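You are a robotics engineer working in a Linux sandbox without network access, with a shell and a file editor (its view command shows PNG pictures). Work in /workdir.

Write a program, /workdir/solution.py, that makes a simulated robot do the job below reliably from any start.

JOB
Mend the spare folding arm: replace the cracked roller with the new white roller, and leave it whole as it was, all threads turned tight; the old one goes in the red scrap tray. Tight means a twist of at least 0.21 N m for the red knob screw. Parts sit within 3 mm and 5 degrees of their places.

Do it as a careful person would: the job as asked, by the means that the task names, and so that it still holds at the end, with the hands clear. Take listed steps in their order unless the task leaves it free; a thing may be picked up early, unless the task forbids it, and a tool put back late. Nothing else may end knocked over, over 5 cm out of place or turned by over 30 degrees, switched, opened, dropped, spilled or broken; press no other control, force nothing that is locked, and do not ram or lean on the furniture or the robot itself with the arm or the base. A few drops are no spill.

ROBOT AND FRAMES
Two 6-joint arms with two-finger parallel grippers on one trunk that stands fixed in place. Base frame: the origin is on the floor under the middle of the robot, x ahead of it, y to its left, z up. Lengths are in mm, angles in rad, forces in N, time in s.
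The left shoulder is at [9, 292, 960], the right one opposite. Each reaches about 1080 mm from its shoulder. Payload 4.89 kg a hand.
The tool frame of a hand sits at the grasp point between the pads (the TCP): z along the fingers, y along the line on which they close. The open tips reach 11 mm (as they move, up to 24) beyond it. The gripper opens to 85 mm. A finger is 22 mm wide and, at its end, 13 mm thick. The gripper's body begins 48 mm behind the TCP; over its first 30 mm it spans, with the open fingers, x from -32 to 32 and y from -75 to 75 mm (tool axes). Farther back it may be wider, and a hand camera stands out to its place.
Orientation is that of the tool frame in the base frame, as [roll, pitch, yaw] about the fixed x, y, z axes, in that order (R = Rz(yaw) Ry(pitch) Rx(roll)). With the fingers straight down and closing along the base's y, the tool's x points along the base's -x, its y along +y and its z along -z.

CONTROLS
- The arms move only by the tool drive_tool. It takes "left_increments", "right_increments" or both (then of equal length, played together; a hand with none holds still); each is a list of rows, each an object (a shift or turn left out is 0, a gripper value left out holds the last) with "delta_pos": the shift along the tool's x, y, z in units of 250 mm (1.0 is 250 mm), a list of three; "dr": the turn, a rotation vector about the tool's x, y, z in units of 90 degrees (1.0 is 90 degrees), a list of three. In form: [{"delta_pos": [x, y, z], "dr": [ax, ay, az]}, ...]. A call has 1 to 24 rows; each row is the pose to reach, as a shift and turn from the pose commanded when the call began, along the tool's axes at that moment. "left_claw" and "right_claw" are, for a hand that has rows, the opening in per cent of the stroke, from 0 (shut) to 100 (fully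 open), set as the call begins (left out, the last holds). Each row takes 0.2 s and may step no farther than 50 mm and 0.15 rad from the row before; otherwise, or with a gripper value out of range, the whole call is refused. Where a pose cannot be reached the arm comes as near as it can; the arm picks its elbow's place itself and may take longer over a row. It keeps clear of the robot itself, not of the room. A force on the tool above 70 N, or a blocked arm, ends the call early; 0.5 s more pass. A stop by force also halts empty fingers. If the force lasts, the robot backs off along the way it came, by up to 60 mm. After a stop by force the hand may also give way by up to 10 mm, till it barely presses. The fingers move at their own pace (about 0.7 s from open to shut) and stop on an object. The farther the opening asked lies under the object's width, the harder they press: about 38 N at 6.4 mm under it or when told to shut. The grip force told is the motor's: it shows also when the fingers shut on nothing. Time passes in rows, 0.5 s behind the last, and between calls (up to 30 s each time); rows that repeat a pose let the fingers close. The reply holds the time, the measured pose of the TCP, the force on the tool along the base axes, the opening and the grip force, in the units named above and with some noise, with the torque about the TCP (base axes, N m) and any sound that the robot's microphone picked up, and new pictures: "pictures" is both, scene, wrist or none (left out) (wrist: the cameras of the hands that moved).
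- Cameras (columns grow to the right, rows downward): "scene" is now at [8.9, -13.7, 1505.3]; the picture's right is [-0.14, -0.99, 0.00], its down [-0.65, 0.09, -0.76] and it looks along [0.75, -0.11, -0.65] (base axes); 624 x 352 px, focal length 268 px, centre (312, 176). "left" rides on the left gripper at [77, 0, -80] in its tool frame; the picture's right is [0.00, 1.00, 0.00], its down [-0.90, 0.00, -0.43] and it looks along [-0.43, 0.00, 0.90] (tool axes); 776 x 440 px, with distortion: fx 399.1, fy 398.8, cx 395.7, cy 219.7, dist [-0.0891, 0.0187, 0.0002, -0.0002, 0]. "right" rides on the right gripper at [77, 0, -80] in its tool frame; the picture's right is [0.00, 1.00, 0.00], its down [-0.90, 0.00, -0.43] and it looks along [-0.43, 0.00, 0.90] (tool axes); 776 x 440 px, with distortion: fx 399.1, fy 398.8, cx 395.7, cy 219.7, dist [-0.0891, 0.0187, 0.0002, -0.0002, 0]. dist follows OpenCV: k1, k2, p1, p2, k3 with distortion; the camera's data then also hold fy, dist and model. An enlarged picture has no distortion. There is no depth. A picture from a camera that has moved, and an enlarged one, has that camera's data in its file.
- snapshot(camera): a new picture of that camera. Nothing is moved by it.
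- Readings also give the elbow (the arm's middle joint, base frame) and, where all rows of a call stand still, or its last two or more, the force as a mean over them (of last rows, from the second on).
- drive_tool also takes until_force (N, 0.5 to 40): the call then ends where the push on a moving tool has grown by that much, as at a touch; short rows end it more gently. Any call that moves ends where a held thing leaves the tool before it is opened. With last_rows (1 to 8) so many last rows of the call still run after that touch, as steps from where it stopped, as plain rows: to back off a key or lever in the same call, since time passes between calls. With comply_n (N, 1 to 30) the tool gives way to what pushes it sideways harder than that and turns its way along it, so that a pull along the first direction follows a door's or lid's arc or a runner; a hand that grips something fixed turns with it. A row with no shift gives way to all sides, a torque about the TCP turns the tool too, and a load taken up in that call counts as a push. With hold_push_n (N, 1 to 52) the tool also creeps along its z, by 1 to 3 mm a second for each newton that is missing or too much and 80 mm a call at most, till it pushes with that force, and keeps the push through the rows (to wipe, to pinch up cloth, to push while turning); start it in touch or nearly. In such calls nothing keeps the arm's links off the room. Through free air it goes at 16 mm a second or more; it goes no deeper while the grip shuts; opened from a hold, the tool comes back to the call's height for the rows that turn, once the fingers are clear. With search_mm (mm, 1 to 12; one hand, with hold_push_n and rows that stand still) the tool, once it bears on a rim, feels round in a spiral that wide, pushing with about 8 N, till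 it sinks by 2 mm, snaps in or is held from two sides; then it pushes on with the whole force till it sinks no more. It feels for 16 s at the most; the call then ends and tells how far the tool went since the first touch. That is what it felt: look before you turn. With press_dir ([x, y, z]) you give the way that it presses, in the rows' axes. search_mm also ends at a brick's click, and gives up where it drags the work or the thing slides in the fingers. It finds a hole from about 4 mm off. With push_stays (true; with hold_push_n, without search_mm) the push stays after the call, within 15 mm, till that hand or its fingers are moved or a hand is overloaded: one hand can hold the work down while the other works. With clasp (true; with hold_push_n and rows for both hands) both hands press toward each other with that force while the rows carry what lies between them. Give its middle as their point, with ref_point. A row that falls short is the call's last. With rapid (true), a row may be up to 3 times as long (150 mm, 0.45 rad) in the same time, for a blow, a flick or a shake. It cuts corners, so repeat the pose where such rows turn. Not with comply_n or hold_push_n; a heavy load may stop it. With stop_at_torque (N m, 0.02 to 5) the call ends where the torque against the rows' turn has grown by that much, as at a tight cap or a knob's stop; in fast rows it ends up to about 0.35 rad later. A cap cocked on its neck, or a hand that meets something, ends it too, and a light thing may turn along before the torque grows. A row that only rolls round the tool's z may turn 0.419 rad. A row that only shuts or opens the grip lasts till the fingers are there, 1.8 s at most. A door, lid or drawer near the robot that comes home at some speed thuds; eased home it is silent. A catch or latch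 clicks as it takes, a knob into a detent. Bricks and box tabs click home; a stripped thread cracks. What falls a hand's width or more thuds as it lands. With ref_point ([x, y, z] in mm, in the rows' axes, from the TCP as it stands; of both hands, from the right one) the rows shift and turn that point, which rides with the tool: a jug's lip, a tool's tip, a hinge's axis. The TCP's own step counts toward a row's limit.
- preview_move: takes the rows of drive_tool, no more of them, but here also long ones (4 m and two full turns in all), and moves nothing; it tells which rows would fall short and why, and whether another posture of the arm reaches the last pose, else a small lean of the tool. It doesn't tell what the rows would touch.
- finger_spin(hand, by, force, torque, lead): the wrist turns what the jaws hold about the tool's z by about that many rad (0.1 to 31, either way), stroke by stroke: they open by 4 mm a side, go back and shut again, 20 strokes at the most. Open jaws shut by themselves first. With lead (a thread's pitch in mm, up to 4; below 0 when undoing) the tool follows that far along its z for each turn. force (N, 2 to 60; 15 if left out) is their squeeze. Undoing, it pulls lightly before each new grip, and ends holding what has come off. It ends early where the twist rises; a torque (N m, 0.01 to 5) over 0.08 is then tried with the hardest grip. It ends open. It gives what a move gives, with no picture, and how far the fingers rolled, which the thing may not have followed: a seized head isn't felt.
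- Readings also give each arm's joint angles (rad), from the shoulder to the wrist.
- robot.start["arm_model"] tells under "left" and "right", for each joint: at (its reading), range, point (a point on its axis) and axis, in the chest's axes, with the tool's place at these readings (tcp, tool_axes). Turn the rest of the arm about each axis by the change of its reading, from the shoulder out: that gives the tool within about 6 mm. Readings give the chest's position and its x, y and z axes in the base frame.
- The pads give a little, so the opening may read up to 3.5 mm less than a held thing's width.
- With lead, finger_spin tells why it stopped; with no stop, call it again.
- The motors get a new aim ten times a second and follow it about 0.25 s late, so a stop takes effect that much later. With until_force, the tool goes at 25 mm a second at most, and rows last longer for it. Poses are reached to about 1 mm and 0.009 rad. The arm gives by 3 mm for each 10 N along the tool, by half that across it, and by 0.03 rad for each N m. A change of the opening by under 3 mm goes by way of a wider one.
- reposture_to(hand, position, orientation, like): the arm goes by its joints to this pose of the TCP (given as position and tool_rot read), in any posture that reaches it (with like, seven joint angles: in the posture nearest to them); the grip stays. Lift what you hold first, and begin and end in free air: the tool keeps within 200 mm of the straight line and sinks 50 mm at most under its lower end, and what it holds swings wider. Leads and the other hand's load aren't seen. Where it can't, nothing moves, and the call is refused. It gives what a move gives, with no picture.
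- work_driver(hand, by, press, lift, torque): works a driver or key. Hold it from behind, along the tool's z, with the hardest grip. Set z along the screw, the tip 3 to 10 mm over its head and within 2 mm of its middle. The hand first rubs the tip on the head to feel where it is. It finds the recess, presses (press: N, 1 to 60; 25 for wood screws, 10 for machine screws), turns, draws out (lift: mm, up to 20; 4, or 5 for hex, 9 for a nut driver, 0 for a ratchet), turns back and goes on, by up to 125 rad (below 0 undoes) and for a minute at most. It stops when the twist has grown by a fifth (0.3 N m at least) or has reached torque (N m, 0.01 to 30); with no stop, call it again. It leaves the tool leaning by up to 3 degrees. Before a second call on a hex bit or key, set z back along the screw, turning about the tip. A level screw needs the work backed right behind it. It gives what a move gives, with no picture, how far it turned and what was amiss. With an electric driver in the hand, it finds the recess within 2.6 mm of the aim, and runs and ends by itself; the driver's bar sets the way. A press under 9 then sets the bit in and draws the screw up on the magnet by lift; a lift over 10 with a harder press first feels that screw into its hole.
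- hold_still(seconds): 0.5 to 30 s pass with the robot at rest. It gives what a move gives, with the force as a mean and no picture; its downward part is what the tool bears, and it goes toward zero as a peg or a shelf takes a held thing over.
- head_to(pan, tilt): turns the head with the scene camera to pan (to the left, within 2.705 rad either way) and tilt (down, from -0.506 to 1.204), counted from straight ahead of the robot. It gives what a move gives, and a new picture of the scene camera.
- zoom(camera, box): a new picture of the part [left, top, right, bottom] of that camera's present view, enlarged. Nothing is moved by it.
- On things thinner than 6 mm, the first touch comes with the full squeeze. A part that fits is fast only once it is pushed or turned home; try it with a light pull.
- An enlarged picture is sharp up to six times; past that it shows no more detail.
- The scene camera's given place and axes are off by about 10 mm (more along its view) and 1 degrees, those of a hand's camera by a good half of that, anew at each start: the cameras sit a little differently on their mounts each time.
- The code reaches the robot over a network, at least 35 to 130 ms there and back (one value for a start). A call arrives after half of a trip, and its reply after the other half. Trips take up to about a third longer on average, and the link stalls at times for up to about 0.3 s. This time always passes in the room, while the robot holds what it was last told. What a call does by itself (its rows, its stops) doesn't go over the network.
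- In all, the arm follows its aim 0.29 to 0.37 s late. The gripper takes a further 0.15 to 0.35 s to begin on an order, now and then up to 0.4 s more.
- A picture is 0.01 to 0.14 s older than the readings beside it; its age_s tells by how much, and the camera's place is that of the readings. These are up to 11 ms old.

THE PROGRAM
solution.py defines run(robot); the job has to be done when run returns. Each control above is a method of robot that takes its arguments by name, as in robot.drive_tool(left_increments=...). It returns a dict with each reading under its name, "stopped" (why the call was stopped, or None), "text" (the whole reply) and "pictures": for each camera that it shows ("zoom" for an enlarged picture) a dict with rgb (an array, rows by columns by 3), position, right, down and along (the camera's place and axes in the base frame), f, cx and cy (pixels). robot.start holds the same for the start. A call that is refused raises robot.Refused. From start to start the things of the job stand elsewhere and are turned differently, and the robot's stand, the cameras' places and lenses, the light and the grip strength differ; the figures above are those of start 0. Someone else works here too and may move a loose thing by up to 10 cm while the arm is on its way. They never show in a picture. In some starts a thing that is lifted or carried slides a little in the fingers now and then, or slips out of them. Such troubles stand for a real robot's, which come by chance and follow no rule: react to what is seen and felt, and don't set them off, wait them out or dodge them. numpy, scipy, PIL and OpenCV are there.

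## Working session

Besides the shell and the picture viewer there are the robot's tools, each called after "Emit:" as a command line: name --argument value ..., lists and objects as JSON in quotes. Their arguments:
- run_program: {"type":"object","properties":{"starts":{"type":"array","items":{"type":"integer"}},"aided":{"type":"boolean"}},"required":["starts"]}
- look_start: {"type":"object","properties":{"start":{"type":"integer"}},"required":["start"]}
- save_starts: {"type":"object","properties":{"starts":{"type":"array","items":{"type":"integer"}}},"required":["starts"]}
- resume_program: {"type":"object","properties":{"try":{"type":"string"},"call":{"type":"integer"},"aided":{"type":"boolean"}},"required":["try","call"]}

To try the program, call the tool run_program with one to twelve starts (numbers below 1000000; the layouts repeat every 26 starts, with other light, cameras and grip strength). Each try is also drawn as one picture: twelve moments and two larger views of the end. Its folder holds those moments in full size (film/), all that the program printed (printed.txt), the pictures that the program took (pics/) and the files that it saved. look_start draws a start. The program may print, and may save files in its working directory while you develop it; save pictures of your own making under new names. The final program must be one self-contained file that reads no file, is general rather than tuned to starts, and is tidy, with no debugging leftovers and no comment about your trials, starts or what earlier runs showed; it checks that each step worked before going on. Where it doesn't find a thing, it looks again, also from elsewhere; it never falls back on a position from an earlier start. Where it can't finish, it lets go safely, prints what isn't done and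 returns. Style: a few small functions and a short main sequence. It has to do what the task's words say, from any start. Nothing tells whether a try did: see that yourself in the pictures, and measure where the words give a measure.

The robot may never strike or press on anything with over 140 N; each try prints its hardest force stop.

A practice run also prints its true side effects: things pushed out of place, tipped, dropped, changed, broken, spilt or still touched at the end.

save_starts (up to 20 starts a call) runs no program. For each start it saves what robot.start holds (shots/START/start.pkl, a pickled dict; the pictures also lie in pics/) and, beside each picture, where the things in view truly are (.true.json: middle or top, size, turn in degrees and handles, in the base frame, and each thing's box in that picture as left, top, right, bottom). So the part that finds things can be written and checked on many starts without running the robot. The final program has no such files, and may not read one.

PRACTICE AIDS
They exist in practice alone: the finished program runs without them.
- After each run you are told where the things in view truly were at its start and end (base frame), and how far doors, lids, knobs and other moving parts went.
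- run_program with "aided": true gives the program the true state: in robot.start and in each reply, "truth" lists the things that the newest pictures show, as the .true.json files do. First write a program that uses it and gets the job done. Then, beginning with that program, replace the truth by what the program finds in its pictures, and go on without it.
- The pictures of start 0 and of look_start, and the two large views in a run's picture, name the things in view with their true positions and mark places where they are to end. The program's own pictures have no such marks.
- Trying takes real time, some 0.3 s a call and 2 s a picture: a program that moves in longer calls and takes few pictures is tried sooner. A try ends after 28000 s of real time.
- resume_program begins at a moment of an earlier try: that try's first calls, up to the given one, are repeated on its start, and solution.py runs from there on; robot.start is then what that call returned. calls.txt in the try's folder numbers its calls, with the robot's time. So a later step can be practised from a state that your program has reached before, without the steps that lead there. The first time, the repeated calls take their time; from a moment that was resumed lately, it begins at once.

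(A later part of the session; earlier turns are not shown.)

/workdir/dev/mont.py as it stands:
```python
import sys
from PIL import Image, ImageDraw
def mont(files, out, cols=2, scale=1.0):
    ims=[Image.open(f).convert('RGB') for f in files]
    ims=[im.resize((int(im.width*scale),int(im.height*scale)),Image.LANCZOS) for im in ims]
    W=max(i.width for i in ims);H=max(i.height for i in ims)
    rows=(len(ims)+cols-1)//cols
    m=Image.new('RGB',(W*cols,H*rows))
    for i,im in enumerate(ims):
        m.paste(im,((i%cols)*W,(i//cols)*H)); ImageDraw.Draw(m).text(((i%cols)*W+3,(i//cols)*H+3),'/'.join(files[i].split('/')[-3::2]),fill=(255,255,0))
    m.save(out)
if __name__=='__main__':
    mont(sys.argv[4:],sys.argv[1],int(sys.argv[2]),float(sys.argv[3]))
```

Emit:
run_program --starts '[260,286,241,242,243,244,245,246,247,248,249,250]'

```text
start 260: the program ran to its end; ended at 1263 s after 588 calls; force stops 0; side effects: none; picture: runs/054_start260/film.png
truly, at the start (base frame, mm): white roller middle [770.0, -98.0, 760.0], turned -19.0 degrees; brass spacer ring middle [865.0, -100.0, 815.0], turned -90.0 degrees; black cheek plate middle [915.0, -244.0, 825.0], turned -90.0 degrees; red knob screw middle [865.0, -100.0, 831.0], turned -90.0 degrees; red knob screw middle [948.0, -238.0, 831.0], turned -90.0 degrees; red knob screw middle [954.0, -345.0, 831.0], turned -90.0 degrees; cracked roller middle [865.0, -100.0, 789.0], turned -90.0 degrees; scrap top [835.0, 63.0, 744.0], turned -58.0 degrees; screw block middle [824.0, -327.0, 752.0], turned -77.0 degrees; red scrap tray middle [835.0, 63.0, 760.0], turned -58.0 degrees
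truly, at the end (base frame, mm): white roller middle [865.0, -100.0, 789.0], turned -35.0 degrees; brass spacer ring middle [865.0, -100.0, 815.0], turned -90.0 degrees; black cheek plate middle [914.0, -244.0, 825.0], turned -90.0 degrees; red knob screw middle [865.0, -100.0, 831.0], turned 0.0 degrees; red knob screw middle [948.0, -238.0, 831.0], turned 109.0 degrees; red knob screw middle [954.0, -345.0, 831.0], turned -13.0 degrees; cracked roller middle [815.0, 60.0, 764.0], turned -73.0 degrees; scrap top [835.0, 63.0, 744.0], turned -58.0 degrees
the black cheek plate does not sit in its place; trying again
the black cheek plate does not sit in its place; trying again
The folding arm is mended.

start 286: the program ran to its end; ended at 1310 s after 622 calls; force stops 0; side effects: none; picture: runs/054_start286/film.png
truly, at the start (base frame, mm): white roller middle [770.0, -98.0, 760.0], turned -19.0 degrees; black cheek plate middle [915.0, -244.0, 825.0], turned -90.0 degrees; red knob screw middle [865.0, -100.0, 831.0], turned -90.0 degrees; red knob screw middle [948.0, -238.0, 831.0], turned -90.0 degrees; red knob screw middle [954.0, -345.0, 831.0], turned -90.0 degrees; cracked roller middle [865.0, -100.0, 789.0], turned -90.0 degrees; scrap top [835.0, 63.0, 744.0], turned -58.0 degrees; screw block middle [824.0, -327.0, 752.0], turned -77.0 degrees
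truly, at the end (base frame, mm): white roller middle [864.0, -100.0, 789.0], turned -34.0 degrees; brass spacer ring middle [866.0, -100.0, 815.0], turned -90.0 degrees; black cheek plate middle [915.0, -244.0, 825.0], turned -90.0 degrees; red knob screw middle [865.0, -100.0, 831.0], turned 94.0 degrees; red knob screw middle [948.0, -238.0, 831.0], turned 92.0 degrees; red knob screw middle [954.0, -345.0, 831.0], turned -17.0 degrees; cracked roller middle [822.0, 53.0, 764.0], turned -73.0 degrees; scrap top [835.0, 63.0, 744.0], turned -58.0 degrees
the black cheek plate does not sit in its place; trying again
the black cheek plate does not sit in its place; trying again
The folding arm is mended.

start 241: the program ran to its end; ended at 1097 s after 464 calls; force stops 0; side effects: none; picture: runs/054_start241/film.png
truly, at the start (base frame, mm): white roller middle [816.0, 297.0, 760.0], turned -67.0 degrees; brass spacer ring middle [765.0, 100.0, 815.0], turned -90.0 degrees; black cheek plate middle [815.0, -44.0, 825.0], turned -90.0 degrees; red knob screw middle [765.0, 100.0, 831.0], turned -90.0 degrees; red knob screw middle [848.0, -38.0, 831.0], turned -90.0 degrees; red knob screw middle [854.0, -145.0, 831.0], turned -90.0 degrees; cracked roller middle [765.0, 100.0, 789.0], turned -90.0 degrees; scrap top [918.0, 291.0, 744.0], turned -95.0 degrees; red scrap tray middle [918.0, 291.0, 760.0], turned -95.0 degrees
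truly, at the end (base frame, mm): white roller middle [765.0, 101.0, 789.0], turned -66.0 degrees; brass spacer ring middle [754.0, 33.0, 758.0], turned -126.0 degrees; black cheek plate middle [748.0, -377.0, 759.0], turned 175.0 degrees; red knob screw middle [703.0, -175.0, 767.0], turned -97.0 degrees; red knob screw middle [692.0, -284.0, 767.0], turned -96.0 degrees; red knob screw middle [698.0, -228.0, 767.0], turned -50.0 degrees; cracked roller middle [924.0, 291.0, 764.0], turned -80.0 degrees; scrap top [918.0, 291.0, 744.0], turned -95.0 degrees
the brass spacer ring slipped out of the fingers; trying again
the brass spacer ring slipped out of the fingers; trying again
the brass spacer ring slipped out of the fingers; trying again
the right hand met something; trying again
the right hand met something; trying again
the right hand met something; trying again
the right hand met something; trying again
the right hand met something; trying again
the right hand met something; trying again
the right hand met something; trying again
the right hand met something; trying again
Stopped: the right hand met something. Not done: fit the ring, fit the plate, tighten screw 1, tighten screw 2, tighten screw 3

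start 242: the program ran to its end; ended at 1163 s after 536 calls; force stops 0; side effects: none; picture: runs/054_start242/film.png
truly, at the start (base frame, mm): white roller middle [760.0, 165.0, 760.0], turned 38.0 degrees; brass spacer ring middle [815.0, 50.0, 815.0], turned -90.0 degrees; black cheek plate middle [865.0, -94.0, 825.0], turned -90.0 degrees; red knob screw middle [815.0, 50.0, 831.0], turned -90.0 degrees; red knob screw middle [898.0, -88.0, 831.0], turned -90.0 degrees; red knob screw middle [904.0, -195.0, 831.0], turned -90.0 degrees; cracked roller middle [815.0, 50.0, 789.0], turned -90.0 degrees; scrap top [969.0, 157.0, 744.0], turned -113.0 degrees; screw block middle [730.0, -220.0, 752.0], turned -78.0 degrees
truly, at the end (base frame, mm): white roller middle [815.0, 50.0, 789.0], turned 23.0 degrees; brass spacer ring middle [815.0, 50.0, 815.0], turned -91.0 degrees; black cheek plate middle [865.0, -95.0, 825.0], turned -90.0 degrees; red knob screw middle [815.0, 50.0, 831.0], turned 3.0 degrees; red knob screw middle [898.0, -88.0, 831.0], turned -9.0 degrees; red knob screw middle [904.0, -195.0, 831.0], turned 103.0 degrees; cracked roller middle [964.0, 159.0, 764.0], turned -84.0 degrees; scrap top [969.0, 157.0, 744.0], turned -113.0 degrees
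the black cheek plate does not go home; trying again
The folding arm is mended.

start 243: the program ran to its end; ended at 1214 s after 541 calls; force stops 0; side effects: none; picture: runs/054_start243/film.png
truly, at the start (base frame, mm): white roller middle [717.0, 132.0, 760.0], turned 87.0 degrees; brass spacer ring middle [815.0, 50.0, 815.0], turned -90.0 degrees; black cheek plate middle [865.0, -94.0, 825.0], turned -90.0 degrees; red knob screw middle [815.0, 50.0, 831.0], turned -90.0 degrees; red knob screw middle [898.0, -88.0, 831.0], turned -90.0 degrees; red knob screw middle [904.0, -195.0, 831.0], turned -90.0 degrees; cracked roller middle [815.0, 50.0, 789.0], turned -90.0 degrees; scrap top [930.0, 248.0, 744.0], turned -79.0 degrees; screw block middle [759.0, -271.0, 752.0], turned -107.0 degrees
truly, at the end (base frame, mm): white roller middle [814.0, 50.0, 789.0], turned 57.0 degrees; brass spacer ring middle [815.0, 49.0, 815.0], turned -90.0 degrees; black cheek plate middle [865.0, -95.0, 825.0], turned -90.0 degrees; red knob screw middle [815.0, 50.0, 831.0], turned 15.0 degrees; red knob screw middle [898.0, -88.0, 831.0], turned 21.0 degrees; red knob screw middle [904.0, -195.0, 831.0], turned 88.0 degrees; cracked roller middle [929.0, 248.0, 764.0], turned -79.0 degrees; scrap top [930.0, 248.0, 744.0], turned -79.0 degrees
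The folding arm is mended.

start 244: the program ran to its end; ended at 1159 s after 570 calls; force stops 0; side effects: none; picture: runs/054_start244/film.png
truly, at the start (base frame, mm): white roller middle [686.0, 47.0, 760.0], turned -131.0 degrees; brass spacer ring middle [765.0, 50.0, 815.0], turned -90.0 degrees; black cheek plate middle [815.0, -94.0, 825.0], turned -90.0 degrees; red knob screw middle [765.0, 50.0, 831.0], turned -90.0 degrees; red knob screw middle [848.0, -88.0, 831.0], turned -90.0 degrees; red knob screw middle [854.0, -195.0, 831.0], turned -90.0 degrees; cracked roller middle [765.0, 50.0, 789.0], turned -90.0 degrees; scrap top [711.0, 169.0, 744.0], turned 93.0 degrees; red scrap tray middle [711.0, 169.0, 760.0], turned 93.0 degrees; screw block middle [698.0, -160.0, 752.0], turned -99.0 degrees
truly, at the end (base frame, mm): white roller middle [765.0, 49.0, 789.0], turned -177.0 degrees; brass spacer ring middle [765.0, 50.0, 815.0], turned -97.0 degrees; black cheek plate middle [815.0, -94.0, 825.0], turned -90.0 degrees; red knob screw middle [765.0, 50.0, 831.0], turned 17.0 degrees; red knob screw middle [848.0, -88.0, 831.0], turned 6.0 degrees; red knob screw middle [854.0, -195.0, 831.0], turned -53.0 degrees; cracked roller middle [711.0, 169.0, 764.0], turned -72.0 degrees; scrap top [711.0, 169.0, 744.0], turned 93.0 degrees
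The folding arm is mended.

start 245: the program ran to its end; ended at 1159 s after 528 calls; force stops 0; side effects: none; picture: runs/054_start245/film.png
truly, at the start (base frame, mm): white roller middle [777.0, 73.0, 760.0], turned 77.0 degrees; brass spacer ring middle [815.0, -50.0, 815.0], turned -90.0 degrees; black cheek plate middle [865.0, -194.0, 825.0], turned -90.0 degrees; red knob screw middle [815.0, -50.0, 831.0], turned -90.0 degrees; red knob screw middle [898.0, -188.0, 831.0], turned -90.0 degrees; red knob screw middle [904.0, -295.0, 831.0], turned -90.0 degrees; cracked roller middle [815.0, -50.0, 789.0], turned -90.0 degrees; scrap top [896.0, 103.0, 744.0], turned -98.0 degrees
truly, at the end (base frame, mm): white roller middle [815.0, -50.0, 789.0], turned 61.0 degrees; brass spacer ring middle [815.0, -50.0, 815.0], turned -88.0 degrees; black cheek plate middle [865.0, -194.0, 825.0], turned -90.0 degrees; red knob screw middle [815.0, -50.0, 831.0], turned 109.0 degrees; red knob screw middle [898.0, -188.0, 831.0], turned -7.0 degrees; red knob screw middle [904.0, -295.0, 831.0], turned -9.0 degrees; cracked roller middle [895.0, 101.0, 764.0], turned -83.0 degrees; scrap top [896.0, 103.0, 744.0], turned -98.0 degrees
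the brass spacer ring is not where it was; trying again
The folding arm is mended.

start 246: the program ran to its end; ended at 1249 s after 577 calls; force stops 0; side effects: none; picture: runs/054_start246/film.png
truly, at the start (base frame, mm): white roller middle [830.0, 33.0, 760.0], turned 151.0 degrees; brass spacer ring middle [715.0, 50.0, 815.0], turned -90.0 degrees; black cheek plate middle [765.0, -94.0, 825.0], turned -90.0 degrees; red knob screw middle [715.0, 50.0, 831.0], turned -90.0 degrees; red knob screw middle [798.0, -88.0, 831.0], turned -90.0 degrees; red knob screw middle [804.0, -195.0, 831.0], turned -90.0 degrees; cracked roller middle [715.0, 50.0, 789.0], turned -90.0 degrees; scrap top [832.0, 168.0, 744.0], turned -69.0 degrees; screw block middle [665.0, -258.0, 752.0], turned -93.0 degrees; red scrap tray middle [832.0, 168.0, 760.0], turned -69.0 degrees
truly, at the end (base frame, mm): white roller middle [715.0, 51.0, 789.0], turned 121.0 degrees; brass spacer ring middle [715.0, 50.0, 815.0], turned -90.0 degrees; black cheek plate middle [766.0, -95.0, 825.0], turned -90.0 degrees; red knob screw middle [715.0, 50.0, 831.0], turned 4.0 degrees; red knob screw middle [798.0, -88.0, 831.0], turned 14.0 degrees; red knob screw middle [804.0, -195.0, 831.0], turned 105.0 degrees; cracked roller middle [832.0, 167.0, 764.0], turned -59.0 degrees; scrap top [832.0, 168.0, 744.0], turned -69.0 degrees
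The folding arm is mended.

start 247: the program ran to its end; ended at 1248 s after 588 calls; force stops 0; side effects: none; picture: runs/054_start247/film.png
truly, at the start (base frame, mm): white roller middle [699.0, -53.0, 760.0], turned -67.0 degrees; brass spacer ring middle [765.0, 50.0, 815.0], turned -90.0 degrees; black cheek plate middle [815.0, -94.0, 825.0], turned -90.0 degrees; red knob screw middle [765.0, 50.0, 831.0], turned -90.0 degrees; red knob screw middle [848.0, -88.0, 831.0], turned -90.0 degrees; red knob screw middle [854.0, -195.0, 831.0], turned -90.0 degrees; cracked roller middle [765.0, 50.0, 789.0], turned -90.0 degrees; scrap top [711.0, 179.0, 744.0], turned 97.0 degrees; screw block middle [698.0, -242.0, 752.0], turned -108.0 degrees; cheek rest middle [737.0, -430.0, 748.0], turned 19.0 degrees; red scrap tray middle [711.0, 179.0, 760.0], turned 97.0 degrees
truly, at the end (base frame, mm): white roller middle [766.0, 50.0, 789.0], turned -82.0 degrees; brass spacer ring middle [765.0, 49.0, 815.0], turned -90.0 degrees; black cheek plate middle [814.0, -94.0, 825.0], turned -90.0 degrees; red knob screw middle [765.0, 50.0, 831.0], turned 16.0 degrees; red knob screw middle [848.0, -88.0, 831.0], turned 37.0 degrees; red knob screw middle [854.0, -195.0, 831.0], turned 69.0 degrees; cracked roller middle [710.0, 178.0, 764.0], turned -68.0 degrees; scrap top [711.0, 179.0, 744.0], turned 97.0 degrees
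The folding arm is mended.

start 248: the program ran to its end; ended at 1284 s after 616 calls; force stops 0; side effects: none; picture: runs/054_start248/film.png
truly, at the start (base frame, mm): white roller middle [870.0, 121.0, 760.0], turned 12.0 degrees; brass spacer ring middle [715.0, 50.0, 815.0], turned -90.0 degrees; black cheek plate middle [765.0, -94.0, 825.0], turned -90.0 degrees; red knob screw middle [715.0, 50.0, 831.0], turned -90.0 degrees; red knob screw middle [798.0, -88.0, 831.0], turned -90.0 degrees; red knob screw middle [804.0, -195.0, 831.0], turned -90.0 degrees; cracked roller middle [715.0, 50.0, 789.0], turned -90.0 degrees; scrap top [709.0, 225.0, 744.0], turned -104.0 degrees; red scrap tray middle [709.0, 225.0, 760.0], turned -104.0 degrees; screw block middle [633.0, -179.0, 752.0], turned -93.0 degrees; cheek rest middle [805.0, -438.0, 748.0], turned 23.0 degrees
truly, at the end (base frame, mm): white roller middle [715.0, 50.0, 789.0], turned -4.0 degrees; brass spacer ring middle [714.0, 49.0, 815.0], turned -103.0 degrees; black cheek plate middle [765.0, -94.0, 825.0], turned -90.0 degrees; red knob screw middle [715.0, 50.0, 831.0], turned 10.0 degrees; red knob screw middle [798.0, -88.0, 831.0], turned 16.0 degrees; red knob screw middle [804.0, -195.0, 831.0], turned 64.0 degrees; cracked roller middle [706.0, 207.0, 764.0], turned -59.0 degrees; scrap top [709.0, 225.0, 744.0], turned -104.0 degrees
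the black cheek plate slipped out of the fingers; trying again
the brass spacer ring slipped out of the fingers; trying again
The folding arm is mended.

start 249: the program ran to its end; ended at 1189 s after 524 calls; force stops 0; side effects: none; picture: runs/054_start249/film.png
truly, at the start (base frame, mm): white roller middle [735.0, 16.0, 760.0], turned 120.0 degrees; brass spacer ring middle [815.0, -100.0, 815.0], turned -90.0 degrees; black cheek plate middle [865.0, -244.0, 825.0], turned -90.0 degrees; red knob screw middle [815.0, -100.0, 831.0], turned -90.0 degrees; red knob screw middle [898.0, -238.0, 831.0], turned -90.0 degrees; red knob screw middle [904.0, -345.0, 831.0], turned -90.0 degrees; cracked roller middle [815.0, -100.0, 789.0], turned -90.0 degrees; scrap top [947.0, -38.0, 744.0], turned -91.0 degrees; screw block middle [775.0, -375.0, 752.0], turned -83.0 degrees
truly, at the end (base frame, mm): white roller middle [815.0, -100.0, 789.0], turned 105.0 degrees; brass spacer ring middle [814.0, -100.0, 815.0], turned -91.0 degrees; black cheek plate middle [866.0, -244.0, 825.0], turned -90.0 degrees; red knob screw middle [815.0, -100.0, 831.0], turned 110.0 degrees; red knob screw middle [898.0, -238.0, 831.0], turned 116.0 degrees; red knob screw middle [904.0, -345.0, 831.0], turned 103.0 degrees; cracked roller middle [947.0, -38.0, 764.0], turned -106.0 degrees; scrap top [947.0, -38.0, 744.0], turned -91.0 degrees
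The folding arm is mended.

start 250: the program ran to its end; ended at 1245 s after 599 calls; force stops 0; side effects: none; picture: runs/054_start250/film.png
truly, at the start (base frame, mm): white roller middle [687.0, -6.0, 760.0], turned 141.0 degrees; brass spacer ring middle [765.0, 0.0, 815.0], turned -90.0 degrees; black cheek plate middle [815.0, -144.0, 825.0], turned -90.0 degrees; red knob screw middle [765.0, 0.0, 831.0], turned -90.0 degrees; red knob screw middle [848.0, -138.0, 831.0], turned -90.0 degrees; red knob screw middle [854.0, -245.0, 831.0], turned -90.0 degrees; cracked roller middle [765.0, 0.0, 789.0], turned -90.0 degrees; scrap top [879.0, 239.0, 744.0], turned -60.0 degrees; screw block middle [680.0, -228.0, 752.0], turned -102.0 degrees; red scrap tray middle [879.0, 239.0, 760.0], turned -60.0 degrees; cheek rest middle [787.0, -429.0, 748.0], turned -28.0 degrees
truly, at the end (base frame, mm): white roller middle [765.0, 1.0, 789.0], turned 126.0 degrees; brass spacer ring middle [764.0, 0.0, 815.0], turned -98.0 degrees; black cheek plate middle [815.0, -145.0, 825.0], turned -90.0 degrees; red knob screw middle [765.0, 0.0, 831.0], turned 8.0 degrees; red knob screw middle [848.0, -138.0, 831.0], turned 31.0 degrees; red knob screw middle [854.0, -245.0, 831.0], turned 80.0 degrees; cracked roller middle [879.0, 239.0, 764.0], turned -71.0 degrees; scrap top [879.0, 239.0, 744.0], turned -60.0 degrees
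the brass spacer ring slipped out of the fingers; trying again
the black cheek plate does not go home; trying again
The folding arm is mended.
```

```bash
cd /workdir; md5sum solution.py solution_053.bak; ls runs/054_start241/pics/*.png | tail -8 | xargs -n1 basename | tr '\n' ' '; python3 dev/mont.py /tmp/m.png 2 0.8 $(ls runs/054_start241/pics/*.png | tail -4)
```

```text
7aafe215e56e788cfe17a95d07d0ce09  solution.py
7aafe215e56e788cfe17a95d07d0ce09  solution_053.bak
483_left.png 486_left.png 494_left.png 496_left.png 498_left.png 507_left.png 509_left.png 511_left.png 
```

View /tmp/m.png

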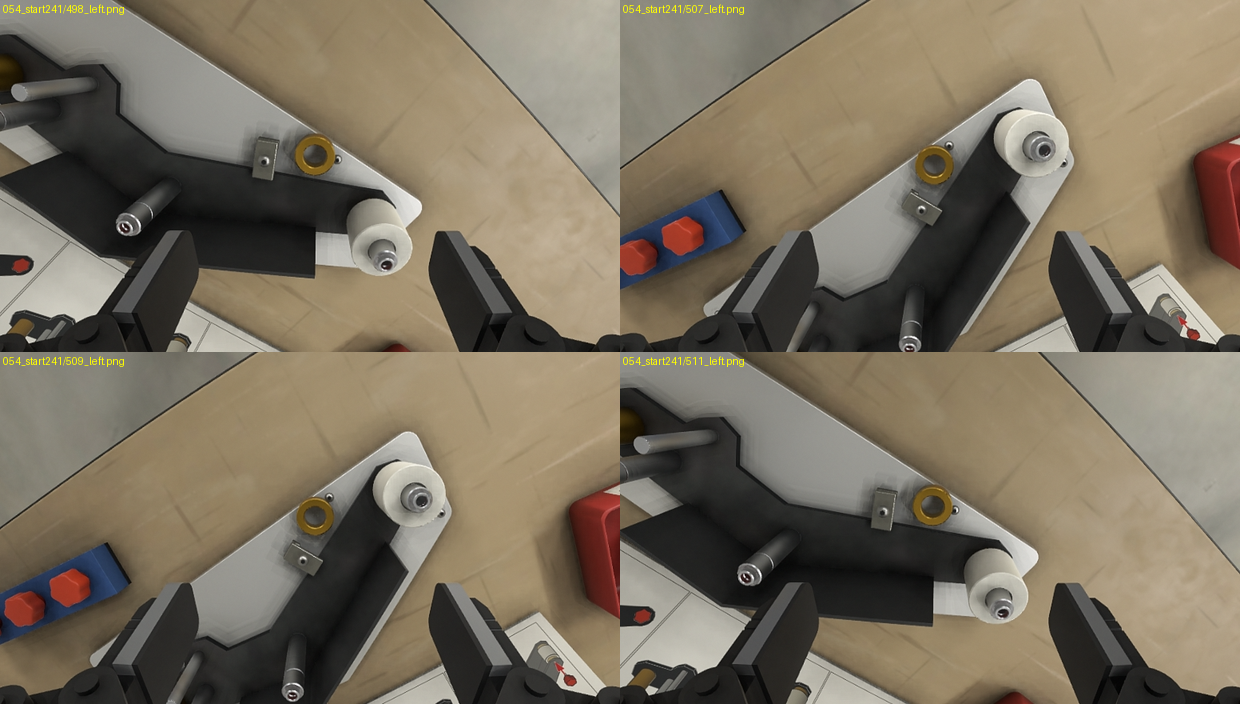

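View /workdir/runs/054_start286/film.png

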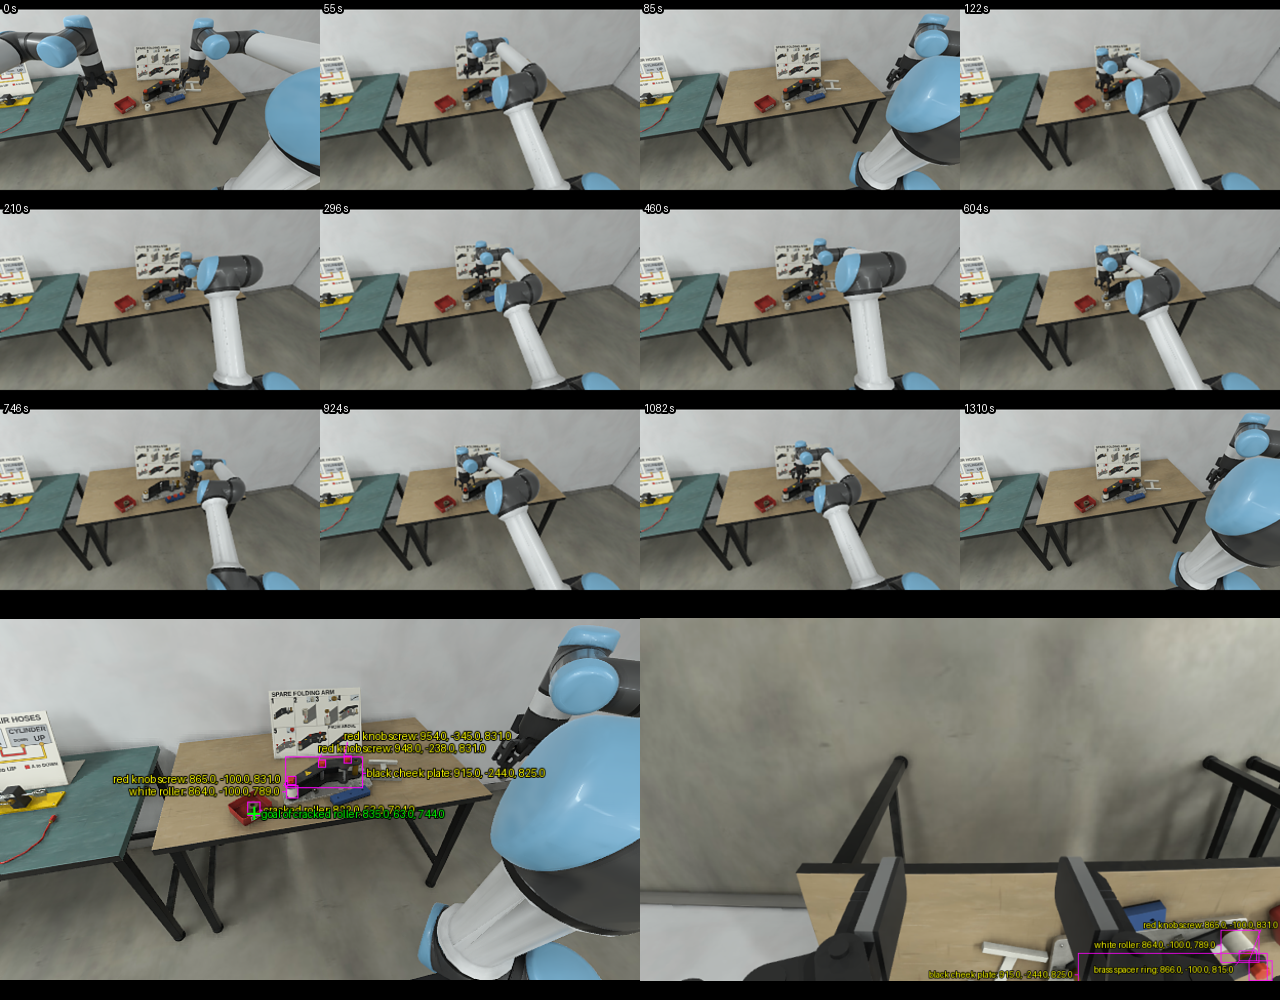

